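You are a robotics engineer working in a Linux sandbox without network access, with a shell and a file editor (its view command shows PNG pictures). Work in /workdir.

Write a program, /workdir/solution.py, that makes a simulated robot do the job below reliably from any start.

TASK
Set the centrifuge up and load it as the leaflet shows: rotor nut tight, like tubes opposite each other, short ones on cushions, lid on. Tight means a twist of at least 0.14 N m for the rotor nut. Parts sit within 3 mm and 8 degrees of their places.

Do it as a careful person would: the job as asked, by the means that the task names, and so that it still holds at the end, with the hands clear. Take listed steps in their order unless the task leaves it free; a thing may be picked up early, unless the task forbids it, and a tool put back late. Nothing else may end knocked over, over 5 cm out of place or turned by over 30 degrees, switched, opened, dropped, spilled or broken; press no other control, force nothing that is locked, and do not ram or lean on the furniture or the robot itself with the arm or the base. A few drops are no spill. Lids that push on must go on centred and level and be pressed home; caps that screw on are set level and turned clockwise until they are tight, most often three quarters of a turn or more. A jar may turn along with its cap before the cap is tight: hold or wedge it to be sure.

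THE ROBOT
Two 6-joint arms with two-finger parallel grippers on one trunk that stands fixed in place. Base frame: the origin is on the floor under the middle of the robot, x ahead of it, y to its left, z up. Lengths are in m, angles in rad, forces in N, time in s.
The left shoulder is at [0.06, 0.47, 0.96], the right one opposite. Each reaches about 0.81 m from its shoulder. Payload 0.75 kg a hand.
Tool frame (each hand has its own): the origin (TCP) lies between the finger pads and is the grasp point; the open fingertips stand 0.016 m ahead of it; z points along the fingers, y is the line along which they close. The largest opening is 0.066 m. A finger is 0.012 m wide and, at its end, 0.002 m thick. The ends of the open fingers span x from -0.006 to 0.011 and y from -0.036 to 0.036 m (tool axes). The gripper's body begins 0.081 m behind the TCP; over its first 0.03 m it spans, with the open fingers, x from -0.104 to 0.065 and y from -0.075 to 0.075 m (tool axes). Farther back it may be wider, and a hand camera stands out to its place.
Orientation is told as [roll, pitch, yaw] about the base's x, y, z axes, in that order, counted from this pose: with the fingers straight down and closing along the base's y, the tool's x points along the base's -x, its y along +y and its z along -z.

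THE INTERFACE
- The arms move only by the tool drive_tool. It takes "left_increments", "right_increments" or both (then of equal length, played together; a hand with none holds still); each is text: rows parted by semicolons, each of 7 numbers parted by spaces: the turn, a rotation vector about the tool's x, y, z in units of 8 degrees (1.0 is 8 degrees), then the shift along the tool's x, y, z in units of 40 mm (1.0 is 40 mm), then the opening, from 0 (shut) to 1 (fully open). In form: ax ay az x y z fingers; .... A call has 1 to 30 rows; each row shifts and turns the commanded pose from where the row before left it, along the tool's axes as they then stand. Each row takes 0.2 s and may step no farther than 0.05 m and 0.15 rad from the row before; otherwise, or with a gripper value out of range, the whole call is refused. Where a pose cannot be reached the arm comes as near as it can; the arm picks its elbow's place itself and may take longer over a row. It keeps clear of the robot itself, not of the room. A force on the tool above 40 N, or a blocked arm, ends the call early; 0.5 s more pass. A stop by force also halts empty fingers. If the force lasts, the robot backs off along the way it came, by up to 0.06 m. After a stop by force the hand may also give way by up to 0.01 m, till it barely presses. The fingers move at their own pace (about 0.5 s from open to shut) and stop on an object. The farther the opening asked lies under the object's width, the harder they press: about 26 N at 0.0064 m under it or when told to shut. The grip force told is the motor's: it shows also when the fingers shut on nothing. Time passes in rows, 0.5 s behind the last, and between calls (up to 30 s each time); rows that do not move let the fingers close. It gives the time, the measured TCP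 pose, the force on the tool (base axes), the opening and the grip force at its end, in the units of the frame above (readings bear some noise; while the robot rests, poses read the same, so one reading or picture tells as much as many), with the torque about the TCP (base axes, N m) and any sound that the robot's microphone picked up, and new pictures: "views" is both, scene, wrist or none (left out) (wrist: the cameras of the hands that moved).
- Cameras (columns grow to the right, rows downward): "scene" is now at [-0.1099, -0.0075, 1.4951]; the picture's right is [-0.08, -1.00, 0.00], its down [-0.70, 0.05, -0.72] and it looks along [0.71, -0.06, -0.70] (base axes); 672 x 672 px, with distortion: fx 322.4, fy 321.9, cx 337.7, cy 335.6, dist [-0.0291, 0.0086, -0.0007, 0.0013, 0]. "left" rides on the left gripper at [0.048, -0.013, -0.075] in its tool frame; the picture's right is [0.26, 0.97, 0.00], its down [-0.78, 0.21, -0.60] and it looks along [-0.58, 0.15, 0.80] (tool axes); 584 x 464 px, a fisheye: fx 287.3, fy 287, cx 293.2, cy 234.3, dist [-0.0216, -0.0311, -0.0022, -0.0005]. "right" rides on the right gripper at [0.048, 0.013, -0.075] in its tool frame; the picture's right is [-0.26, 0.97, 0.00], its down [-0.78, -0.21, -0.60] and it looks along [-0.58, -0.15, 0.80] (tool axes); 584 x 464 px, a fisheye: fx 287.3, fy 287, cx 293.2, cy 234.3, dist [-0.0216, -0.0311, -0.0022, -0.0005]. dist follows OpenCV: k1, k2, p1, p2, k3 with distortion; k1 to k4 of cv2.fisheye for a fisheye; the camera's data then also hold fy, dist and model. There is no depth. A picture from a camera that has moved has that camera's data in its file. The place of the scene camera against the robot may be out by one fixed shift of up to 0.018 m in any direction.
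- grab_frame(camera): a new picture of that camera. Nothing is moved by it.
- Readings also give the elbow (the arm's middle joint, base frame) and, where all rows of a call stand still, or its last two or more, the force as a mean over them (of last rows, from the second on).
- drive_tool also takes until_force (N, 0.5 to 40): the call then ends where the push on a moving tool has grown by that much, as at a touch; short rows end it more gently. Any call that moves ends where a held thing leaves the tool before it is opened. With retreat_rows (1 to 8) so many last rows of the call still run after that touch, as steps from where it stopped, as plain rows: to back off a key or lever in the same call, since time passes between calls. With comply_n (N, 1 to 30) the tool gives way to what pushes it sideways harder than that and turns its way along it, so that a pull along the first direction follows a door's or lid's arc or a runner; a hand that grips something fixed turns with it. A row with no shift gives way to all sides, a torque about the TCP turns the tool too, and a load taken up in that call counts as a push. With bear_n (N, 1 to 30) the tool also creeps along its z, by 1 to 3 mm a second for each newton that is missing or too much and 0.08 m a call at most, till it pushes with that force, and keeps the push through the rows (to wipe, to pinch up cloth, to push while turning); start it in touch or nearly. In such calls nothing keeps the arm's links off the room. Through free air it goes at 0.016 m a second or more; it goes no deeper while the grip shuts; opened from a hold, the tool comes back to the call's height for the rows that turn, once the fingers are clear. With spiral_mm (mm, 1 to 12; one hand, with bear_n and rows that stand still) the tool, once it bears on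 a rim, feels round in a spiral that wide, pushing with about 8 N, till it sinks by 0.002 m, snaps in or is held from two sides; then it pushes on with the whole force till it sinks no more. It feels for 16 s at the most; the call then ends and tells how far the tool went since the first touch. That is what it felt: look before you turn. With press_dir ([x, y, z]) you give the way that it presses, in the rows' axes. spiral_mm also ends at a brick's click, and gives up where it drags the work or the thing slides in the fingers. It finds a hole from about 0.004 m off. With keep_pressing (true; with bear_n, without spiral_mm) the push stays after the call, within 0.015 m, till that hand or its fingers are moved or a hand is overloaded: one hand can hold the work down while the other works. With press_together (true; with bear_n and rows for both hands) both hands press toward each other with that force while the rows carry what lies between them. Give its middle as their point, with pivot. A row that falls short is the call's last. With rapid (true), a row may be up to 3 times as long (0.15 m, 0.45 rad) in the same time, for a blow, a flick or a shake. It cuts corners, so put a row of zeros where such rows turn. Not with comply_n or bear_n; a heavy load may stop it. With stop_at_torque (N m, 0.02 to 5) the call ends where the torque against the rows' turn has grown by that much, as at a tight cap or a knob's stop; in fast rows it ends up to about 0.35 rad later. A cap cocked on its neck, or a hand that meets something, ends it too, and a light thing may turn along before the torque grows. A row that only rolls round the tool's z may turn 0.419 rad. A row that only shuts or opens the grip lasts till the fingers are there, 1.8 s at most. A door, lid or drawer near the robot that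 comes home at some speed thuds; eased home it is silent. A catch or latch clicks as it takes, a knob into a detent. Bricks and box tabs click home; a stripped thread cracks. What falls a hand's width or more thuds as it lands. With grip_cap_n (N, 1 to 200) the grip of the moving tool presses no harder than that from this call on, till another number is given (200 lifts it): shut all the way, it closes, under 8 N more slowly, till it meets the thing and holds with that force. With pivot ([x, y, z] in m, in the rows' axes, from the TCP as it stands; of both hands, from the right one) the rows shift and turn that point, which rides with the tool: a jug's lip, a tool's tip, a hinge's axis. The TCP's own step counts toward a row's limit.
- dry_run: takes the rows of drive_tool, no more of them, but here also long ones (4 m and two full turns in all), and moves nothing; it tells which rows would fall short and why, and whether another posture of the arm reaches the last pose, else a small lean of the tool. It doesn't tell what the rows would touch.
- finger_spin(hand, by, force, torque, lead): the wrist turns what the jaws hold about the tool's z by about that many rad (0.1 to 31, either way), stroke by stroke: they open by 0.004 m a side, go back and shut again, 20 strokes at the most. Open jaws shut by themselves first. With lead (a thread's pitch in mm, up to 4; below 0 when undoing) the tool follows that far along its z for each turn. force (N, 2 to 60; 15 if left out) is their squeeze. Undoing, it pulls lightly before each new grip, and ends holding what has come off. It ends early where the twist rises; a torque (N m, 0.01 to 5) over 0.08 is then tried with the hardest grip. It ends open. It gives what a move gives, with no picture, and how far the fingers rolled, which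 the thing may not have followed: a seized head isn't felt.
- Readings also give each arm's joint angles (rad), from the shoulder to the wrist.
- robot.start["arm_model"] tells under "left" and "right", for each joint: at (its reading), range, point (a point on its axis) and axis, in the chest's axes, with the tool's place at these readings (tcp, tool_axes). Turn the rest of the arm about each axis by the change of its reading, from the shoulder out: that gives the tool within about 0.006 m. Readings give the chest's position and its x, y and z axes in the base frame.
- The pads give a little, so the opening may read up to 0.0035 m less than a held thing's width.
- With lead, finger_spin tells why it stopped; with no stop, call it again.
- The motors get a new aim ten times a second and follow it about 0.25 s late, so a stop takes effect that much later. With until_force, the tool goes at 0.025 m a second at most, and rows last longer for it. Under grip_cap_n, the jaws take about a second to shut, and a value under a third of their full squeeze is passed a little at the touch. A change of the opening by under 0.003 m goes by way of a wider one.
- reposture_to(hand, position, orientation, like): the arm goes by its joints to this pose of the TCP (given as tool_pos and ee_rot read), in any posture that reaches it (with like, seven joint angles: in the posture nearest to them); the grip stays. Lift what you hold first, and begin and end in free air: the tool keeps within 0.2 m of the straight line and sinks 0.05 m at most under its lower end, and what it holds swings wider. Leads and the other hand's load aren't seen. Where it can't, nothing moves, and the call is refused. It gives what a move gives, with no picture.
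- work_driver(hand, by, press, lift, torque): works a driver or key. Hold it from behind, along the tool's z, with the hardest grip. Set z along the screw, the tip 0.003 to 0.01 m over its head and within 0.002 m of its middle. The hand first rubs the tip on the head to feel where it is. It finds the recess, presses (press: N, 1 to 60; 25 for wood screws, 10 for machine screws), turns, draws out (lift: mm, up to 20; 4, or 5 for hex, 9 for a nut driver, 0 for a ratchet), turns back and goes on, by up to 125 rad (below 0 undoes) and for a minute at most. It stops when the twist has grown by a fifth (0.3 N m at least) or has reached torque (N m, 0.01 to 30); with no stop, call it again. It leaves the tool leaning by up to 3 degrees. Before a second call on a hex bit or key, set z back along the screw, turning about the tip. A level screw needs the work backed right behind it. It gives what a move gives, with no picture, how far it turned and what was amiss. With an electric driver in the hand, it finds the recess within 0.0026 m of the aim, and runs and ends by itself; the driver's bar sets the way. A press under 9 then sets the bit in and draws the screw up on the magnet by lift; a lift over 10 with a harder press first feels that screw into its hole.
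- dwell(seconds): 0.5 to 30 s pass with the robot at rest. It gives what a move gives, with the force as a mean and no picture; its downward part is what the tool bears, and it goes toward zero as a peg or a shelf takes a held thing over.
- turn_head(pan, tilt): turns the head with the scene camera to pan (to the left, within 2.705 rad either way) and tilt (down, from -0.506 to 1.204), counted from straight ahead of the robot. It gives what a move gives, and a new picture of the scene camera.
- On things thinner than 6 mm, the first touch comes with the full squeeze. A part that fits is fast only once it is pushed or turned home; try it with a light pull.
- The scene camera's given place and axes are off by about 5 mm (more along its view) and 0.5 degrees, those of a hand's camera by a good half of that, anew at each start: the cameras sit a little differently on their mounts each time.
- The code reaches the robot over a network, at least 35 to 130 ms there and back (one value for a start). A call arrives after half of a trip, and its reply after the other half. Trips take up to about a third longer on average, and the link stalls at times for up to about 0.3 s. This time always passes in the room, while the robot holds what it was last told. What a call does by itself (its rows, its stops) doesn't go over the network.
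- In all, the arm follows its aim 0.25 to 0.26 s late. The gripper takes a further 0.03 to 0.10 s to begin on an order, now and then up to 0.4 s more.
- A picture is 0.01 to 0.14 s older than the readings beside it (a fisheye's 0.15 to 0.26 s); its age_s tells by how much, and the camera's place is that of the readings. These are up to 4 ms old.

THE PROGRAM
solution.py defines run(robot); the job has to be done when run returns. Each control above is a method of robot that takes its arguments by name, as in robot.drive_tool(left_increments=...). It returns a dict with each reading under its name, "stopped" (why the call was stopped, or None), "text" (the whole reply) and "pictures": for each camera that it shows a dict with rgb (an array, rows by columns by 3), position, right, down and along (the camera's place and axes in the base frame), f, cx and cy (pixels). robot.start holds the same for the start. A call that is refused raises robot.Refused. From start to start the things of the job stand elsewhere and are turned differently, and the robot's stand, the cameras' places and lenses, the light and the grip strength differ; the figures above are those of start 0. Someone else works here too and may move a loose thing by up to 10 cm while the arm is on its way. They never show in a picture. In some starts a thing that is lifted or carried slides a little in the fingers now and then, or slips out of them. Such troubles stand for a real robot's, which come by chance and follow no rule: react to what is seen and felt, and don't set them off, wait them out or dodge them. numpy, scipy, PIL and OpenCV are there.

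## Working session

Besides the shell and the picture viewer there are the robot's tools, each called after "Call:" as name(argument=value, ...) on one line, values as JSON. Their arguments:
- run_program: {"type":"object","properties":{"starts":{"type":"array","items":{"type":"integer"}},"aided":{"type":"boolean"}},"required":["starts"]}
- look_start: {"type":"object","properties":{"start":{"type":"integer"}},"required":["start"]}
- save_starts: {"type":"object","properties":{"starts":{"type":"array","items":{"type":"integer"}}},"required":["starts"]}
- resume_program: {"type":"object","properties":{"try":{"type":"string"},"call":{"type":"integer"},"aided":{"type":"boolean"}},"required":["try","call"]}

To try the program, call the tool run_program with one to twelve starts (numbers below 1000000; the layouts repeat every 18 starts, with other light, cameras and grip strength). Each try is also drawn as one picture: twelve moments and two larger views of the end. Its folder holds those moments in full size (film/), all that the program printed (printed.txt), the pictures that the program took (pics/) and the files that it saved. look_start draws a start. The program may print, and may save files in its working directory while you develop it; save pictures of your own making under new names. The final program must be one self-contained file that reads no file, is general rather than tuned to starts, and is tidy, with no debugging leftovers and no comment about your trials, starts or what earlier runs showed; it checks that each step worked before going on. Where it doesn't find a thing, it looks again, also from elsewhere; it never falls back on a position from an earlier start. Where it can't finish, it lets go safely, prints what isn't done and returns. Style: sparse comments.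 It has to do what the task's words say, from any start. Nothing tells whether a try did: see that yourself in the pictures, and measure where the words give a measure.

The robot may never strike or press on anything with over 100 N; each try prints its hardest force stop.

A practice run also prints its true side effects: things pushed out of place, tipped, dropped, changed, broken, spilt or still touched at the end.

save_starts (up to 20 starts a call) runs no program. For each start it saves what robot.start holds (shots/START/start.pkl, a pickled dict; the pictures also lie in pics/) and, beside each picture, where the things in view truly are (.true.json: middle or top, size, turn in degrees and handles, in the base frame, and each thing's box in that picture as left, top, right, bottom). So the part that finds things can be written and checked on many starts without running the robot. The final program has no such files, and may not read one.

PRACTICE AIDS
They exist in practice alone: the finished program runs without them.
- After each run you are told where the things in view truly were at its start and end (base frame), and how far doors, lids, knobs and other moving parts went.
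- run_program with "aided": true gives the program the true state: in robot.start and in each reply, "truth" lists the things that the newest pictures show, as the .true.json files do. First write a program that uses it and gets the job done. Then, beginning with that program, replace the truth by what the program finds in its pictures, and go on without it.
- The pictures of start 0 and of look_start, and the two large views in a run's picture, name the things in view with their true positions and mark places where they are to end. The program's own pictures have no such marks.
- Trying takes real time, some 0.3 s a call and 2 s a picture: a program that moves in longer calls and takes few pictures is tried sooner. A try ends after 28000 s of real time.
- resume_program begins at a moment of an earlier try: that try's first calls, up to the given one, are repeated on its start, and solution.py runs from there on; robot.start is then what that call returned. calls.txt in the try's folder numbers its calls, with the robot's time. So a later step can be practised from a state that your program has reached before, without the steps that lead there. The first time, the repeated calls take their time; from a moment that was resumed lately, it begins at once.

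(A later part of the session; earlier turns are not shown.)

```bash
cd /workdir && ls && wc -l src/*.py && cat mk.sh lg.sh && cat src/p1_geom.py src/p2_vision.py
```

```text
__pycache__
dev
lg.sh
mk.sh
pics
runs
shots
solution.py
src
src_old1
start0
v
  137 src/p1_geom.py
  258 src/p2_vision.py
  220 src/p3_things.py
  193 src/p4_arm.py
  133 src/p5_bench.py
  246 src/p6_plan.py
  259 src/p7_see.py
  217 src/p8_job.py
  207 src/p9_job.py
 1870 total
#!/bin/bash
cd /workdir; cat src/p*.py dev/dbg.py dev/rec.py $@ > solution.py; python3 -m py_compile solution.py && python3 -m pyflakes solution.py 2>/dev/null | head
#!/bin/bash
d=${1:-$(ls -d /workdir/runs/[0-9]* | tail -1 | xargs basename)}; grep -v '^\(left\|right\|chest\|head\)' /workdir/runs/$d/log.txt | cut -c1-${W:-200}
"""Sets up and loads a bench centrifuge with two arms and their hand cameras.

Poses are 4x4 matrices in the base frame. A part's origin is the middle of its foot, its z runs up its axis.
"""
import copy
import itertools

import cv2
import numpy as np
from scipy.optimize import least_squares, linear_sum_assignment
from scipy.spatial.distance import cdist
from scipy.spatial.transform import Rotation

MM = 0.001
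DEG = np.pi / 180
TABLE = 0.74
UP = np.array([0.0, 0.0, 1.0])


class Trouble(Exception):
    """A step that did not work out."""


# ---------------------------------------------------------------- poses

def move(x, y=None, z=None):
    v = np.asarray(x, float) if y is None else np.stack(np.broadcast_arrays(x, y, z), -1)
    T = np.tile(np.eye(4), v.shape[:-1] + (1, 1))
    T[..., :3, 3] = v
    return T


def turn(i, j, angle):
    T = np.tile(np.eye(4), np.shape(angle) + (1, 1))
    T[..., i, i] = T[..., j, j] = np.cos(angle)
    T[..., j, i] = np.sin(angle)
    T[..., i, j] = -T[..., j, i]
    return T


def rx(angle):
    return turn(1, 2, angle)


def ry(angle):
    return turn(2, 0, angle)


def rz(angle):
    return turn(0, 1, angle)


def inv(T):
    return np.linalg.inv(T)


def pos(T):
    return T[..., :3, 3]


def axis(T):
    return T[..., :3, 2]


def norm(v):
    return np.linalg.norm(v, axis=-1)


def unit(v):
    return np.asarray(v, float) / (norm(v)[..., None] + 1e-12)


def wrap(angle, period=2 * np.pi):
    return (angle + period / 2) % period - period / 2


def carry(T, points):
    return np.asarray(points, float) @ np.swapaxes(T[..., :3, :3], -1, -2) + (T[..., None, :3, 3] if T.ndim > 2 else pos(T))


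def twist(v):
    T = move(v[3:])
    T[:3, :3] = cv2.Rodrigues(np.array(v[:3], float))[0]
    return T


def untwist(T):
    return np.concatenate([Rotation.from_matrix(T[..., :3, :3]).as_rotvec(), pos(T)], -1)


def heading(T):
    return np.arctan2(T[1, 0], T[0, 0])


def along(point, direction):
    """The pose at a point with its z along a direction and its y level."""
    d = unit(direction)
    return move(point) @ rz(np.arctan2(d[1], d[0])) @ ry(np.arccos(np.clip(d[2], -1, 1)))


def aim(azimuth, tilt):
    """Fingers pointing down, then tilted toward an azimuth; the hand camera is on the low side."""
    return rz(azimuth) @ ry(np.pi - np.asarray(tilt, float))


# ---------------------------------------------------------------- kinematics

SHOULDER = {'left': np.array([0.06, 0.47, 0.96]), 'right': np.array([0.06, -0.47, 0.96])}
MIRROR = {'left': -1, 'right': 1}
UPPER, FORE, HAND = np.array([0.05955, 0, 0.3]), 0.3, 0.1997
CRANK = np.arctan2(UPPER[0], UPPER[2])
LOW = np.array([-2.9, -1.7, CRANK + 0.1, -2.9, 0.15, -2.93])
HIGH = np.array([2.9, 1.19, 2.9, 2.9, 2.15, 2.93])


def forward(side, q):
    m, q = MIRROR[side], np.moveaxis(np.asarray(q, float), -1, 0)
    return (move(SHOULDER[side]) @ rz(m * q[0]) @ ry(q[1]) @ move(UPPER) @ ry(q[2]) @ move(0, 0, FORE)
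            @ rz(m * q[3]) @ ry(q[4]) @ rz(m * q[5]) @ move(0, 0, HAND))


def inverse(side, T):
    """Joint angles for a pose; out of reach, the elbow's angle goes on falling below its limit."""
    m, upper = MIRROR[side], norm(UPPER)
    d = pos(T) - HAND * axis(T) - SHOULDER[side]
    c = (norm(d) ** 2 - upper ** 2 - FORE ** 2) / (2 * upper * FORE)
    bend = np.arccos(np.clip(c, -1, 1))
    pan = np.arctan2(d[..., 1], d[..., 0])
    lift = (np.arctan2(norm(d[..., :2]), d[..., 2]) - CRANK
            - np.arctan2(FORE * np.sin(bend), upper + FORE * np.cos(bend)))
    W = ry(-lift - bend - CRANK) @ rz(-pan) @ T
    return np.stack([m * pan, lift, bend + CRANK - 5 * np.maximum(c - 1, 0), m * np.arctan2(W[..., 1, 2], W[..., 0, 2]),
                     np.arccos(np.clip(W[..., 2, 2], -1, 1)), m * np.arctan2(W[..., 2, 1], -W[..., 2, 0])], -1)


def slack(q):
    return np.minimum(q - LOW, HIGH - q).min(-1)


# ---------------------------------------------------------------- outlines
# An outline has a row for each point: place, direction of travel, and the mix of log colours that is higher on its left.

ANY, DARK = np.zeros(3), np.full(3, -1 / 3)
RED, BLUE, ORANGE = np.array([1, -1, 0]), np.array([-0.5, -0.5, 1]), np.array([1, 0, -1])
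YELLOW, PURPLE, GREEN = np.array([0.5, 0.5, -1]), np.array([0.5, -1, 0.5]), np.array([-0.5, 1, -0.5])


def hoop(radius, z, count, colour):
    a = np.arange(count) * 2 * np.pi / count
    c, s, o = np.cos(a), np.sin(a), np.zeros(count)
    return np.column_stack([radius * c, radius * s, o + z, -s, c, o, np.tile(colour, (count, 1))])


def line(a, b, count, colour):
    a, b, t = np.array(a, float), np.array(b, float), (np.arange(count)[:, None] + 0.5) / count
    return np.column_stack([a + t * (b - a), np.tile([*unit(b - a), *colour], (count, 1))])


def placed(T, outline):
    return np.column_stack([carry(T, outline[:, :3]), outline[:, 3:6] @ T[:3, :3].T, outline[:, 6:]])


def behind(points, eye, radius, z0, z1):
    """Which points an upright cylinder at the origin hides from the eye."""
    P = points[:, :3]
    d = eye - P
    t = (np.array([[z0], [z1]]) - P[:, 2]) / np.where(abs(d[:, 2]) < 1e-9, 1e-9, d[:, 2])
    enter, leave = np.clip(t.min(0), 0, 1), np.clip(t.max(0), 0, 1)
    nearest = np.clip(-(P[:, :2] * d[:, :2]).sum(1) / ((d[:, :2] ** 2).sum(1) + 1e-12), enter, leave)
    return (leave > enter) & (norm(P[:, :2] + nearest[:, None] * d[:, :2]) < radius)


def seen_through(points, eye, radius, z):
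    P = points[:, :3]
    crossing = P + ((z - P[:, 2]) / (eye[2] - P[:, 2]))[:, None] * (eye - P)
    return norm(crossing[:, :2]) < radius


def cylinder(eye, radius, z0, z1, colour):
    count = int(np.clip(radius / 0.0004, 20, 60))
    top, foot = hoop(radius, z1, count, colour), hoop(radius, z0, count, colour)
    foot[:, 3:6] *= -1
    rims = []
    for rim, faces_eye in ((top, eye[2] > z1), (foot, eye[2] < z0)):
        rim[:, 3:6] *= 1 if faces_eye else -1
        rims.append(rim[(rim[:, :2] @ eye[:2] < radius ** 2) == faces_eye])
    away = norm(eye[:2])
    if away > 1.3 * radius:
        for sign, za, zb in ((1, z0, z1), (-1, z1, z0)):
            a = np.arctan2(eye[1], eye[0]) + sign * np.arccos(radius / away)
            x, y = radius * np.cos(a), radius * np.sin(a)
            rims.append(line([x, y, za], [x, y, zb], int((z1 - z0) / 0.003) + 2, colour))
    return np.vstack(rims)


def stack(cylinders, marks=()):
    """The outline of cylinders on one axis, with rings marked on their top faces."""
    def outline(eye):
        found = []
        for i, piece in enumerate(cylinders):
            E = cylinder(eye, *piece)
            for radius, z0, z1, _ in cylinders[:i] + cylinders[i + 1:]:
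                E = E[~behind(E, eye, radius + 0.3 * MM, z0 - 0.3 * MM, z1 + 0.3 * MM)]
            found.append(E)
        found += [hoop(radius, z, 20, colour) for radius, z, colour in marks if eye[2] - z > 0.35 * norm(eye)]
        return np.vstack(found)
    return outline


# ---------------------------------------------------------------- pictures

class Blob:
    """The middle and the half axes of a convex patch in a picture."""

    def __init__(self, points):
        m = cv2.moments(cv2.convexHull(np.asarray(points, np.float32)))
        self.area = m['m00'] + 1e-9
        self.middle = np.array([m['m10'], m['m01']]) / self.area
        values, vectors = np.linalg.eigh(np.array([[m['mu20'], m['mu11']], [m['mu11'], m['mu02']]]) / self.area)
        self.axes = vectors * (2 * np.sqrt(abs(values))) @ vectors.T


class View:
    def __init__(self, picture, white=1.0):
        self.rgb = cv2.GaussianBlur(picture['rgb'].astype(np.float32) / np.float32(white), (0, 0), 0.7)
        self.size = np.array(self.rgb.shape[1::-1])
        self.fisheye, self.k = picture['model'] == 'fisheye', np.array(picture['dist'], float)
        self.f, self.c = np.array([picture['f'], picture['fy']]), np.array([picture['cx'], picture['cy']])
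        u, _, vt = np.linalg.svd(np.column_stack([picture['right'], picture['down'], picture['along']]))
        self.T = move(picture['position'])
        self.T[:3, :3] = u @ vt
        self.blind = np.ones(self.rgb.shape[:2], np.uint8)
        self.blind[3:-3, 3:-3] = 0
        if self.fisheye:
            rows, columns = np.indices(self.blind.shape)
            self.blind[np.hypot(columns - self.c[0], rows - self.c[1]) > 280] = 1
        self.slopes, self.patches = None, {}

    def lens(self, X):
        k = self.k
        if self.fisheye:
            r = np.hypot(X[..., 0], X[..., 1]) + 1e-12
            t = np.minimum(np.arctan2(r, X[..., 2]), 1.3)
            return X[..., :2] * (t * np.polyval([*k[::-1], 1], t * t) / r)[..., None] * self.f + self.c
        x, y = np.moveaxis(np.clip(X[..., :2] / np.maximum(X[..., 2:], 1e-3), -2, 2), -1, 0)
        r2 = x * x + y * y
        d = np.polyval([k[4], k[1], k[0], 1], r2)
        return np.stack([x * d + 2 * k[2] * x * y + k[3] * (r2 + 2 * x * x),
                         y * d + 2 * k[3] * x * y + k[2] * (r2 + 2 * y * y)], -1) * self.f + self.c

    def project(self, points):
        return self.lens((points - pos(self.T)) @ self.T[:3, :3])

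    def ray(self, uv):
        m = (np.asarray(uv, float) - self.c) / self.f
        guess = m.copy()
        for _ in range(10):
            r = norm(guess)[..., None] + 1e-12
            X = np.concatenate([guess * np.sin(r) / r, np.cos(r)] if self.fisheye else [guess, r * 0 + 1], -1)
            guess = guess + m - (self.lens(X) - self.c) / self.f
        return unit(X) @ self.T[:3, :3].T

    def on_level(self, uv, z):
        d = self.ray(uv)
        return pos(self.T) + d * ((z - self.T[2, 3]) / np.minimum(d[..., 2:], -1e-3))

    def at(self, image, uv):
        i = np.clip(np.rint(uv).astype(int), 0, self.size - 1)
        return image[i[..., 1], i[..., 0]]

    def paint(self, image, hulls, grow=0):
        for points in hulls:
            hull = cv2.convexHull(np.rint(self.project(points) * 8).astype(np.int32))
            cv2.fillConvexPoly(image, hull, 1, shift=3)
            if grow:
                cv2.polylines(image, [hull], True, 1, 2 * grow + 1, shift=3)
        return image

    def mask(self, hue):
        """Where the picture has a hue (in degrees from red toward blue) or, for None, is black."""
        log = np.log(self.rgb + 14)
        strength, angle = cv2.cartToPolar(log[..., 0] - log[..., 1], log[..., 2] - log[..., 1])
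        if hue is None:
            grey, width = cv2.max(cv2.max(self.rgb[..., 0], self.rgb[..., 1]), self.rgb[..., 2]), 31 if self.fisheye else 7
            around = cv2.morphologyEx(cv2.resize(grey, None, fx=0.25, fy=0.25), cv2.MORPH_CLOSE, np.ones((width, width)))
            grey = grey / np.clip(cv2.resize(around, tuple(self.size)), 1, 170)
            found = (grey < 0.5) & (strength < 0.3) & (self.blind == 0)
            labels = cv2.connectedComponents(found.astype(np.uint8))[1]
            return (np.bincount(labels[found & (grey < 0.36)], minlength=labels.max() + 1) > 1)[labels]
        return (np.cos(angle - hue * DEG) > np.cos(22 * DEG)) & (strength > (0.42 if hue > 90 else 0.27)) & (self.blind == 0)

    def blobs(self, hue):
        if hue not in self.patches:
            contours = cv2.findContours(self.mask(hue).astype(np.uint8), cv2.RETR_LIST, cv2.CHAIN_APPROX_SIMPLE)[0]
            self.patches[hue] = [Blob((c + [[0.4, 0], [-0.4, 0], [0, 0.4], [0, -0.4]]).reshape(-1, 2))
                                 for c in contours if cv2.contourArea(c, True) < -5]
        return self.patches[hue]

    def normals(self, E):
        uv = self.project(E[:, :3])
        t = unit(self.project(E[:, :3] + 1e-4 * E[:, 3:6]) - uv)
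        return uv, np.column_stack([-t[:, 1], t[:, 0]])

    def outline(self, shape, T):
        E = placed(T, shape(carry(inv(T), pos(self.T))))
        return E[self.at(self.blind, self.project(E[:, :3])) == 0]

    def without(self, hulls):
        """The same picture, blind where some things stand in the way."""
        view = copy.copy(self)
        view.blind, view.slopes, view.patches = self.paint(self.blind.copy(), hulls, 2), None, {}
        return view

    def snap(self, uv, normal, colour, span):
        """The offset along each normal to the nearest strong edge of the right kind, and whether there is one."""
        s = np.arange(-span - 2.5, span + 2.51, 0.5)
        where = (uv[:, None] + s[:, None] * normal[:, None]).astype(np.float32)
        rgb = cv2.remap(self.rgb, where, None, cv2.INTER_CUBIC, borderMode=cv2.BORDER_REPLICATE)
        log = np.log(np.maximum(rgb, 0) + 14)
        fall, s, i = log[:, :-2] - log[:, 2:], s[1:-1], np.arange(len(uv))
        fall = np.where(colour.any(1)[:, None], (fall * colour[:, None]).sum(2), abs(fall).mean(2))
        peak, inner = np.zeros_like(fall), fall[:, 3:-3]
        peak[:, 3:-3] = inner * ((inner >= fall[:, 4:-2]) & (inner >= fall[:, 2:-4]))
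        j = np.clip((np.minimum(peak, 0.2) * np.exp(-0.75 * (s / span) ** 2)).argmax(1), 3, len(s) - 4)
        strong, steep = peak[i, j] > 0.03, norm(rgb[:, 2:] - rgb[:, :-2])
        j += np.stack([steep[i, j + k] for k in range(-2, 3)]).argmax(0) - 2
        a, b, c = steep[i, j - 1], steep[i, j], steep[i, j + 1]
        offset = s[j] + 0.5 * np.clip(0.5 * (a - c) / np.minimum(a - 2 * b + c, -1e-6), -1, 1)
        return offset, strong & (self.at(self.blind, uv + offset[:, None] * normal) == 0)

    def agreement(self, E, motions):
        """How well an outline lies on blurred edges of the picture after each of many rigid motions."""
        if self.slopes is None:
            log = cv2.GaussianBlur(np.log(self.rgb + 14), (0, 0), 2.0 if self.fisheye else 1.2)
            self.slopes = np.stack(np.gradient(log, axis=(1, 0)), 2) * (self.blind == 0)[..., None, None]
        points = carry(motions, E[:, :3])
        uv = self.project(points)
        t = unit(self.project(points + 1e-4 * (carry(motions, E[:, 3:6]) - pos(motions)[:, None])) - uv)
        slope = self.at(self.slopes, uv)
        fall = slope[..., 0, :] * t[..., 1:] - slope[..., 1, :] * t[..., :1]
        fall = np.where(E[:, 6:].any(1), (fall * E[:, 6:]).sum(-1), abs(fall).mean(-1) * 0.6)
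        return np.clip(fall, -0.04, 0.06).sum(1)


def grid(*ranges):
    """All twists made of the given values for the three turns and three shifts."""
    v = np.array(list(itertools.product(*map(np.atleast_1d, ranges))), float)
    T = move(v[:, 3:])
    T[:, :3, :3] = Rotation.from_rotvec(v[:, :3]).as_matrix()
    return T


def steps(reach, step):
    return np.arange(-round(reach / step), round(reach / step) + 1) * step


def search(views, shape, T, twists, about=None):
    about = T if about is None else about
    motions = about @ twists @ inv(about)
    outlines = [view.outline(shape, T) for view in views]
    stride = 1 + sum(map(len, outlines)) // 130 if len(motions) > 2000 else 1
    score = np.concatenate([sum(view.agreement(E[::stride], motions[i:i + 1000]) for view, E in zip(views, outlines))
                            for i in range(0, len(motions), 1000)])
    return motions[score.argmax()] @ T


def fit(views, shape, T, sigma, about=None, spans=(6, 4, 3, 2, 2), prior=None):
    """Moves a shape onto the edges in the pictures. Returns its pose and the share of its outline that was matched."""
    prior = T if prior is None else prior
    about = prior if about is None else about
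    sigma, rest = np.maximum(sigma, 1e-6), inv(about) @ prior
    x, matched = untwist(inv(about) @ T @ inv(rest)), 0.0
    for span in spans:
        T = about @ twist(x) @ rest
        nudges = np.array([about @ twist(x + d) @ rest @ inv(T) for d in 1e-5 * np.eye(6)])
        J, r, visible = [np.zeros((0, 6))], [np.zeros(0)], 0
        for view in views:
            E = view.outline(shape, T)
            if len(E):
                uv, normal = view.normals(E)
                offset, found = view.snap(uv, normal, E[:, 6:], span)
                J.append(((view.project(carry(nudges, E[:, :3])) - uv) * normal).sum(2).T[found] / 1e-5)
                r.append(offset[found])
                visible += len(E)
        J, r, d = np.vstack(J), np.concatenate(r), np.zeros(6)
        for k in range(6):
            w = 4 / (1 + ((J @ d - r) / max(0.7, span / (1 + k / 2))) ** 2) ** 2
            d = np.linalg.solve(J.T @ (J * w[:, None]) + np.diag(sigma ** -2), J.T @ (w * r) - x / sigma ** 2)
        x = x + d
        matched = (abs(J @ d - r) < 1).sum() / max(visible, 15)
    return about @ twist(x) @ rest, matched


def spread(turns, shifts):
    return np.concatenate([np.broadcast_to(turns, 3) * DEG, np.broadcast_to(shifts, 3) * MM])
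```

```bash
cd /workdir && cat src/p3_things.py src/p4_arm.py
```

```text
# ---------------------------------------------------------------- the hand

STROKE = 0.066
# Sections of a finger, in mm: z, the span of x, and the span of y counted outward from half the opening.
FINGER = np.array([[16.5, -1, 8.5, -0.6, 1.5], [0, -7, 12, 1, 8.6], [-18, -13.5, 15.5, 2.8, 16.3], [-36, -20, 19, 4.5, 24],
                   [-48, -24.5, 28, 5, 28], [-57, -27, 27, 6, 28], [-81, -22, 22, 6, 28]]) * MM
FINGER_EDGES = np.array([[[-2.2, -0.25, 12.0], [-24.9, 6.0, -50.8]], [[3.05, -0.63, 15.34], [0.09, -0.61, 15.48]],
                         [[15.5, 17.0, -19.4], [8.57, 2.24, 15.2]], [[0.51, 1.87, -7.15], [-14.0, 5.8, -47.5]],
                         [[6.53, 3.76, -23.7], [3.19, 1.79, -5.76]]]) * MM


def finger_outline(eye):
    found = []
    for sign in (1, -1):
        for (a, b), count in zip((FINGER_EDGES + [0, STROKE / 2, 0]) * [1, sign, 1], (20, 5, 16, 14, 10)):
            found.append(line(a, b, count, sign * DARK))
    return np.vstack(found)


def finger_hulls(opening):
    corners = np.array([[[x, y + opening / 2, z] for x in (x0, x1) for y in (y0, y1)] for z, x0, x1, y0, y1 in FINGER])
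    return [corners[i:i + 2].reshape(-1, 3) * [1, sign, 1] for i in range(len(FINGER) - 1) for sign in (1, -1)]


def body_boxes(side):
    y = 14.5 * MIRROR[side]
    return np.array([[[-24, -75, -111], [24, 75, -81]], [[24, y - 12, -98], [67, y + 12, -71]],
                     [[-104, -32, -145], [-50, 32, -103]], [[-50, -24, -145], [34, 24, -111]],
                     [[-36, -36, -235], [36, 36, -145]]]) * MM


def hand_hulls(side, opening):
    return finger_hulls(opening) + [np.array(list(itertools.product(*box.T))) for box in body_boxes(side)]


def hand_points(side, opening):
    """Points on the hand's surface, closer together toward the fingertips."""
    found = []
    for z in np.array([16.5, 11, 4, -4, -13, -23, -34, -46, -58, -70]) * MM:
        x0, x1, y0, y1 = (np.interp(-z, -FINGER[:, 0], column) for column in FINGER.T[1:])
        found += [[x, sign * (y + opening / 2), z] for x in np.linspace(x0, x1, int((x1 - x0) / 0.012) + 3)
                  for y in (y0, y1) for sign in (1, -1)]
    for low, high in body_boxes(side):
        P = np.array(list(itertools.product(*(np.linspace(a, b, int((b - a) / 0.022) + 2) for a, b in zip(low, high)))))
        found += list(P[((P == low) | (P == high)).any(1)])
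    return np.array(found)


# ---------------------------------------------------------------- the centrifuge, from its spindle's axis at the table

DECK, LEDGE, BOWL_FLOOR, BASE_TOP, SHAFT_TOP, STUD_TOP = 0.1007, 0.0944, 0.0308, 0.0418, 0.088, 0.108
RECESS, BOWL, BASE = 0.1052, 0.0969, 0.0236
BODY_MIDDLE, BODY_HALF = np.array([-0.025, 0]), np.array([0.145, 0.12])
BODY_CORNERS = np.array(list(itertools.product(*zip(BODY_MIDDLE - BODY_HALF, BODY_MIDDLE + BODY_HALF), (0, DECK))))


def rim_outline(eye):
    recess, ledge = hoop(RECESS, DECK, 90, DARK), hoop(BOWL, LEDGE, 90, DARK)
    return np.vstack([recess[recess[:, :2] @ eye[:2] < 0.9 * RECESS ** 2],
                      ledge[(ledge[:, :2] @ eye[:2] < 0.9 * BOWL ** 2) & seen_through(ledge, eye, RECESS - 2 * MM, DECK)]])


def label_outline(eye):
    corners = [[x, y, DECK] for x, y in ((-0.158, -0.1047), (-0.1184, -0.1047), (-0.1184, 0.1047), (-0.158, 0.1047))]
    return np.vstack([line(corners[i], corners[(i + 1) % 4], (8, 30)[i % 2], DARK) for i in range(4)])


def machine_outline(eye):
    inside = np.vstack([hoop(BOWL, BOWL_FLOOR, 90, -DARK), cylinder(eye, BASE, BOWL_FLOOR, BASE_TOP, DARK)])
    inside = inside[seen_through(inside, eye, RECESS - 2 * MM, DECK) & seen_through(inside, eye, BOWL - 2 * MM, LEDGE)]
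    return np.vstack([rim_outline(eye), label_outline(eye), inside])


def machine_gap(P):
    r, z = norm(P[:, :2]), P[:, 2]
    body = box_gap(*(abs(P[:, :2] - BODY_MIDDLE) - BODY_HALF).T, z - DECK)
    hollow = np.minimum(box_gap(r - BOWL, BOWL_FLOOR - z), box_gap(r - RECESS, LEDGE - z))
    spindle = [box_gap(r - radius, z - top) for radius, top in ((BASE, BASE_TOP), (0.0064, SHAFT_TOP), (0.003, STUD_TOP))]
    return np.min([np.maximum(body, -hollow), *spindle], 0)


# ---------------------------------------------------------------- the leaflet, from the middle of its lower edge

CARD_HALF, CARD_HEIGHT, CARD_LEAN = 0.21, 0.312, ry(20 * DEG)


def leaflet_outline(eye):
    corners = carry(CARD_LEAN, [[0, y * CARD_HALF, z * CARD_HEIGHT] for y, z in ((-1, 0), (-1, 1), (1, 1), (1, 0))])
    return np.vstack([line(corners[i], corners[(i + 1) % 4], 25, ORANGE if i == 3 else -DARK) for i in range(4)])


def leaflet_gap(P):
    x, y, z = (P @ CARD_LEAN[:3, :3]).T
    return box_gap(-x, abs(y) - CARD_HALF, z - CARD_HEIGHT)


# ---------------------------------------------------------------- the rotor, with a hole on its x axis

HUB, HUB_TOP, LEAN = 0.0185, 0.040, 30 * DEG
MOUTH = move(0.0519, 0, 0.0363) @ ry(-LEAN)


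def rotor_outline(eye):
    def side(point):
        return point * [1, 0, 1] - [0, point[0] * np.tan(30 * DEG), 0], point + [0, point[0] * np.tan(30 * DEG), 0]

    crest, skirt = carry(MOUTH, [[0.0196, 0, 0], [0.0196, 0, -0.014]])
    found = [hoop(HUB, HUB_TOP, 36, ANY)]
    for k in range(6):
        facet = rz(k * 60 * DEG)
        local = carry(inv(facet), eye)
        x, _, z = carry(inv(MOUTH), local)
        pieces = [line(*side(np.array([0.0059, 0, HUB_TOP])), 3, ANY)]
        if x > 0.0196:
            pieces.append(line(*side(skirt), 14, BLUE))
        elif z > 0.01:
            pieces.append(line(*side(crest), 14, BLUE))
        if z > 0.35 * norm(local - pos(MOUTH)):
            hole = placed(MOUTH, hoop(0.0102, 0, 24, ANY))
            pieces.append(hole[~behind(hole, local, HUB + MM, 0.02, HUB_TOP)])
        found.append(placed(facet, np.vstack(pieces)))
    return np.vstack(found)


def rotor_gap(P):
    r, z = norm(P[:, :2]), P[:, 2]
    out = np.max(abs(P[:, :2] @ [[1, 0.5, -0.5], [0, 0.866, 0.866]]), 1)
    funnel = np.maximum((z - MOUTH[2, 3] - (out - MOUTH[0, 3]) * np.tan(LEAN)) * np.cos(LEAN), z - 0.046)
    return np.minimum(np.max([funnel, out - 0.076, -z], 0), np.max([r - HUB, z - HUB_TOP, -z], 0))


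# ---------------------------------------------------------------- the trays

TRAY_HALF, TRAY_FLOOR, TRAY_RIM, HOLDER_TOP = np.array([0.155, 0.125]), 0.004, 0.010, 0.028
HOLDERS = [move(0.128, y, 0) for y in np.linspace(-0.1, 0.1, 6)]


def tray_outline(eye):
    corners = [[x * TRAY_HALF[0], y * TRAY_HALF[1], TRAY_RIM] for x, y in ((-1, -1), (1, -1), (1, 1), (-1, 1))]
    return np.vstack([line(corners[i], corners[(i + 1) % 4], 25, ORANGE) for i in range(4)]
                     + [placed(T, hoop(0.01, HOLDER_TOP, 8, ANY)) for T in HOLDERS])


def tray_gap(P):
    rim = box_gap(abs((abs(P[:, :2]) - TRAY_HALF).max(1) + 2 * MM) - 2 * MM, P[:, 2] - TRAY_RIM)
    off = np.hypot(P[:, 0] - HOLDERS[0][0, 3], P[:, 1] - np.clip(P[:, 1] - wrap(P[:, 1] - 0.02, 0.04), -0.1, 0.1))
    return np.minimum(rim, box_gap(off - 0.0133, P[:, 2] - HOLDER_TOP))


def box_gap(*beyond):
    return norm(np.maximum(np.stack(beyond, -1), 0)) + np.minimum(np.max(beyond, 0), 0)


# ---------------------------------------------------------------- the parts

class Kind:
    """A sort of part: cylinders (radius, bottom, top, colour), and where the fingers take it (height, radius)."""

    def __init__(self, name, count, hue, cylinders, grip, marks=(), outline=None, lies=False):
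        self.name, self.count, self.hue, self.cylinders, self.lies = name, count, hue, cylinders, lies
        self.grip_height, self.grip_radius = grip
        self.outline = outline or stack(cylinders, marks)
        self.radius, self.length = max(c[0] for c in cylinders), max(c[2] for c in cylinders)
        self.hulls = [np.vstack([hoop(r, z, 12, ANY)[:, :3] for z in (z0, z1)]) for r, z0, z1, _ in cylinders]
        self.patch = np.vstack([hull for hull, c in zip(self.hulls, cylinders) if c[3].any()])
        self.middle = np.array([0, 0, (self.patch[:, 2].min() + self.patch[:, 2].max()) / 2])

    def gap(self, P):
        if self is ROTOR:
            return rotor_gap(P)
        r, z = norm(P[:, :2]), P[:, 2]
        return np.min([box_gap(r - radius, z - z1, z0 - z) for radius, z0, z1, _ in self.cylinders], 0)


def tube(name, hue, colour, length):
    cylinders = [(0.006, 0.004, length - 0.016, ANY), (0.0079, length - 0.016, length, colour)]
    return Kind(name, 2, hue, cylinders, (length - 0.007, 0.0079), lies=True)


KNOB = [(0.0100, 0.035, 0.0465, ANY), (0.0158, 0.0465, 0.060, DARK)]


def lid_outline(eye):
    rims = np.vstack([hoop(0.1034, 0.035, 70, ANY), hoop(0.1024, 0, 70, ANY)])
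    return np.vstack([stack(KNOB)(eye), rims[~behind(rims, eye, 0.018, 0.035, 0.062)]])


RING = Kind('damper ring', 1, -41, [(0.0177, 0, 0.010, ORANGE)], (0.006, 0.0177), [(0.0077, 0.010, ANY)])
ROTOR = Kind('rotor', 1, 120, [(0.080, 0.032, 0.048, BLUE)], (0.034, HUB), outline=rotor_outline)
NUT = Kind('rotor nut', 1, None, [(0.0141, 0.0035, 0.0165, DARK)], (0.011, 0.0141),
           [(0.0078, 0.0175, ORANGE), (0.0034, 0.0175, DARK)])
SLEEVE = Kind('sleeve', 6, 4, [(0.0087, 0, 0.0585, RED), (0.0116, 0.0585, 0.066, RED)], (0.062, 0.0116),
              [(0.008, 0.066, DARK)], lies=True)
CUSHION = Kind('cushion', 2, None, [(0.0064, 0.0004, 0.0197, DARK)], (0.017, 0.0064), lies=True)
GREEN_TUBE = tube('green tube', -148, GREEN, 0.0627)
PURPLE_TUBE = tube('purple tube', 57, PURPLE, 0.0827)
YELLOW_TUBE = tube('yellow tube', -84, YELLOW, 0.0827)
LID = Kind('lid', 1, None, [(0.1034, 0, 0.035, ANY)] + KNOB, (0.054, 0.0158), outline=lid_outline)
KINDS = [ROTOR, SLEEVE, RING, LID, NUT, YELLOW_TUBE, PURPLE_TUBE, GREEN_TUBE, CUSHION]


def collar_outline(eye):
    E = SLEEVE.outline(eye)
    return E[E[:, 2] > 0.06]


class Part:
    def __init__(self, kind, T):
        self.kind, self.T, self.seated = kind, T, False

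    def middle(self):
        return carry(self.T, self.kind.middle)

    def lying(self):
        return axis(self.T)[2] < 0.7

    def hulls(self):
        return [carry(self.T, hull) for hull in self.kind.hulls]


# ---------------------------------------------------------------- an arm

# What the readings miss: joint offsets, the joints' give under gravity, the fingers' place on the wrist, the shoulder's.
ERROR_SPREAD = np.concatenate([[0.04] * 6, [0.03] * 6, spread(0.5, 1.5), [3 * MM] * 3])


def gravity(side, q):
    m = MIRROR[side]
    upper, fore = np.sin(q[..., 1] + CRANK), np.sin(q[..., 1] + q[..., 2])
    elbow = rz(m * q[..., 0]) @ ry(q[..., 1] + q[..., 2])
    moment = np.cross(axis(forward(side, q)), -UP)
    pitch, roll, bend = ((moment * a).sum(-1) for a in (elbow[..., :3, 1], m * axis(elbow), (elbow @ rz(m * q[..., 3]))[..., :3, 1]))
    return np.stack([0 * fore, 0.55 * upper + 0.35 * fore + 0.1 * pitch, 0.75 * fore + 0.25 * pitch, roll, bend, 0 * fore], -1)


def true_pose(side, q, errors):
    return move(errors[18:]) @ forward(side, q + errors[:6] + errors[6:12] * gravity(side, q)) @ twist(errors[12:18])


SAG = np.array([0, -1.9, -0.4, -0.3, -0.3, 0]) * DEG
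PLAY = np.array([0.2, 1.1, 0.4, 0.15, 0.22, 0.12]) * DEG


def rates(pose, q):
    """How a pose turns and shifts, in its own axes, with each joint."""
    T = pose(q + 1e-6 * np.eye(7, 6, -1))
    return untwist(inv(T[0]) @ T[1:]).T / 1e-6


class Arm:
    def __init__(self, robot, side):
        self.robot, self.side, self.twin = robot, side, None
        self.errors, self.fix, self.sightings = np.zeros(21), np.eye(4), []
        self.grip, self.held, self.hold, self.white = 1.0, None, None, 1.0
        self.read(robot.start)
        self.order, self.taut = self.q.copy(), np.zeros(6)
        self.told_mount = self.mount = inv(forward(side, self.q)) @ View(robot.start['pictures'][side]).T

    def read(self, reply):
        side, T = self.side, move(reply[self.side + '_tool_pos'])
        T[:3, :3] = Rotation.from_euler('xyz', reply[side + '_ee_rot']).as_matrix()
        q = np.delete(reply[side + '_joint angles'], 2)
        J = rates(lambda q: forward(side, q), q) / spread(0.04, 0.1)[:, None]
        miss = untwist(inv(forward(side, q)) @ T @ ry(np.pi)) / spread(0.04, 0.1)
        self.q = q + np.linalg.solve(J.T @ J + np.eye(6) / (0.04 * DEG) ** 2, J.T @ miss)
        self.opening, self.force = reply[side + '_opening'], np.array(reply[side + '_ft_force'])
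        self.torque = np.array(reply[side + '_wrist_torque'])
        if self.held:
            self.held.T = self.pose() @ self.hold

    def pose(self, q=None):
        return self.fix @ true_pose(self.side, self.q if q is None else q, self.errors)

    def joints(self, T):
        e = self.errors
        q = ideal = inverse(self.side, move(-e[18:]) @ inv(self.fix) @ T @ inv(twist(e[12:18])))
        for _ in range(2):
            q = ideal - e[:6] - e[6:12] * gravity(self.side, q)
        q[..., 2] = np.where(ideal[..., 2] < CRANK + 0.05, np.minimum(q[..., 2], ideal[..., 2]), q[..., 2])
        return q

    def forearm(self, q):
        elbow = move(SHOULDER[self.side]) @ rz(MIRROR[self.side] * q[..., 0]) @ ry(q[..., 1]) @ move(UPPER)
        return carry(elbow @ ry(q[..., 2]), np.linspace([0, 0, 0], [0, 0, FORE], 7))

    def hulls(self):
        cube = np.array(list(itertools.product((-0.035, 0.035), repeat=3)))
        return ([carry(self.pose(), hull) for hull in hand_hulls(self.side, self.opening)]
                + [(self.forearm(self.q)[:, None] + cube).reshape(-1, 3)])

    def look(self):
        view = View(self.robot.grab_frame(camera=self.side)['pictures'][self.side], self.white)
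        self.q = inverse(self.side, view.T @ inv(self.told_mount))
        view.T = self.mount
        view.paint(view.blind, finger_hulls(self.opening), 2)
        view.arm, view.T = self, self.pose() @ self.mount
        return view

    def find_mount(self):
        """Finds the camera's place on the hand from the open fingers' edges."""
        view = View(self.robot.grab_frame(camera=self.side)['pictures'][self.side])
        view.T, shifts = self.told_mount, steps(9 * MM, MM)
        T = search([view], finger_outline, np.eye(4), grid(0, 0, 0, shifts, shifts, shifts))
        T, matched = fit([view], finger_outline, T, spread(0.25, 3), about=view.T, prior=np.eye(4))
        self.mount = inv(T) @ self.told_mount
        return matched

    def call(self, control, **arguments):
        reply = getattr(self.robot, control)(**arguments)
        self.read(reply)
        self.twin.read(reply)
        return reply

    def drive(self, rows, **options):
        """Plays rows of turns and shifts. Returns why the arm stopped early, or None."""
        text = '; '.join(' '.join('%.6f' % v for v in (*row / np.repeat([8 * DEG, 0.04], 3), self.grip)) for row in rows)
        reply = self.call('drive_tool', **{self.side + '_increments': text}, **options)
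        stopped = reply['stopped'] or ('out of reach' if 'out of reach' in reply['text'] else None)
        if stopped or 'sound' in reply['text'] or 'bear_n' in options: note('TEXT', self.side, stopped, [l for l in reply['text'].split('\n') if not l.startswith(('left', 'right', 'chest', 'head', 'clock'))], self.force)  #D
        if stopped or 'bear_n' in options:
            for arm in (self, self.twin):
                arm.reposture(arm.q)
        if self.held and self.opening < self.held.kind.grip_radius:
            raise Trouble('the %s slipped out of the fingers' % self.held.kind.name)
        return stopped

    def send(self, orders):
        """Plays commanded joint angles, one to a row."""
        for i in range(0, len(orders), 30):
            T = forward(self.side, np.vstack([self.order, *orders[i:i + 30]]))
            rows = untwist(inv(T[:-1]) @ T[1:])
            self.order = orders[i:i + 30][-1]
            stopped = self.drive(rows, rapid=bool((norm(rows[:, :3]) > 0.145).any() or (norm(rows[:, 3:]) > 0.048).any()))
            if stopped:
                return stopped
        return None

    def reposture(self, q):
        """Gives the arm its command outright, as is needed after a stop."""
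        self.order, self.taut = q + SAG * gravity(self.side, q), np.sign(q - self.q)
        T = forward(self.side, self.order) @ ry(np.pi)
        try:
            self.call('reposture_to', hand=self.side, position=pos(T).tolist(), like=np.insert(q, 2, 0).tolist(),
                      orientation=Rotation.from_matrix(T[:3, :3]).as_euler('xyz').tolist())
        except self.robot.Refused as refusal:
            print('The %s arm kept its command: %s' % (self.side, refusal))
            self.order = self.q.copy()

    def slacken(self):
        self.taut = np.zeros(6)
        self.send([self.q + SAG * gravity(self.side, self.q)])

    def bear(self, direction, force, **options):
        self.drive(np.zeros((1 if options else 15, 6)), bear_n=force, press_dir=(direction @ self.pose()[:3, :3]).tolist(), **options)

    def follow(self, path, speed=1.0):
        """Goes through joint angles, easing in and out, and leads each joint by its sag and its friction."""
        orders, taut = [self.order], self.taut
        for a, b in zip([self.q, *path], path):
            moving = abs(b - a) > 0.05 * DEG
            taut, before = np.where(moving, np.sign(b - a), taut), taut
            lead = SAG * gravity(self.side, b) + taut * PLAY
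            orders.append(np.where(moving & (taut != before), a + lead - 0.2 * taut * PLAY, orders[-1]))
            orders.append(np.where(moving, b + lead, orders[-1]))
        fine = np.vstack([orders[0]] + [np.linspace(a, b, 5)[1:] for a, b in zip(orders, orders[1:])])
        T = forward(self.side, fine)
        d = untwist(inv(T[:-1]) @ T[1:])
        effort = np.max([norm(d[:, :3]) / 0.125, norm(d[:, 3:]) / 0.04, abs(np.diff(fine, axis=0)).max(1) / 0.14], 0)
        effort = np.concatenate([[0], np.cumsum(effort / np.tile(np.repeat([1, speed], 4), len(path)) + 1e-9)])
        count = int(np.ceil(effort[-1]))
        pace = np.ones(count) if count < 4 else np.concatenate([[0.4, 0.8], np.ones(count - 2), [0.65, 0.3]])
        marks = np.cumsum(pace) / pace.sum() * effort[-1]
        rows = list(np.column_stack([np.interp(marks, effort, column) for column in fine.T]))
        self.taut = taut
        return self.send(rows + rows[-1:])

    def glide(self, *poses, speed=0.6):
        """Takes the tool along straight lines."""
        way = [self.pose()]
        for T in poses:
            start, step = way[-1], untwist(inv(way[-1]) @ T)
            way += [start @ twist(step * s) for s in np.linspace(0, 1, int(norm(step[3:]) / 0.02 + norm(step[:3]) / 0.2) + 2)[1:]]
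        return self.follow(np.clip(self.joints(np.array(way[1:])), LOW, HIGH), speed)

    def nudge(self, point, goal, leeway):
        """One small step of a frame on the tool toward a goal, with the joints whose friction is least in the way."""
        before, T = self.q, self.pose() @ point
        J = rates(lambda q: self.pose(q) @ point, self.q) / leeway[:, None]
        miss, cost = untwist(inv(T) @ goal) / leeway, np.zeros(6)
        for _ in range(4):
            step = np.linalg.solve(J.T @ J + np.diag(cost + (3 * DEG) ** -2), J.T @ miss)
            slop = PLAY * (1 - np.sign(step) * self.taut)
            cost = 0.1 * (norm(J.T) * slop) ** 2 / (step ** 2 + 1e-8)
        step = 0.85 * step + 0.5 * np.sign(step) * slop * np.clip(abs(step) * norm(J.T) / 0.6, 0, 1)
        self.taut = self.taut + step / PLAY
        stopped = self.send([np.clip(self.order + step, LOW - 0.03, HIGH + 0.03)])
        self.taut = np.clip(self.taut - (self.q - before) / PLAY * (abs(self.taut) < 1), -1, 1)
        return stopped

    def settle(self, point, goal, leeway, stride=0.008):
        """Nudges a frame on the tool until it is at a goal."""
        for attempt in range(9):
            miss = untwist(inv(goal) @ self.pose() @ point)
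            note('   settle', six(twist(miss)), self.force)  #D
            if norm(miss / leeway) < 1.5 + 0.15 * attempt:
                break
            self.nudge(point, goal @ move(0, 0, miss[5] - np.clip(miss[5], -stride, stride)), leeway)

    def jaws(self, opening):
        self.grip = float(np.clip(opening / STROKE, 0, 1))
        return self.send([self.order] * 2)
```

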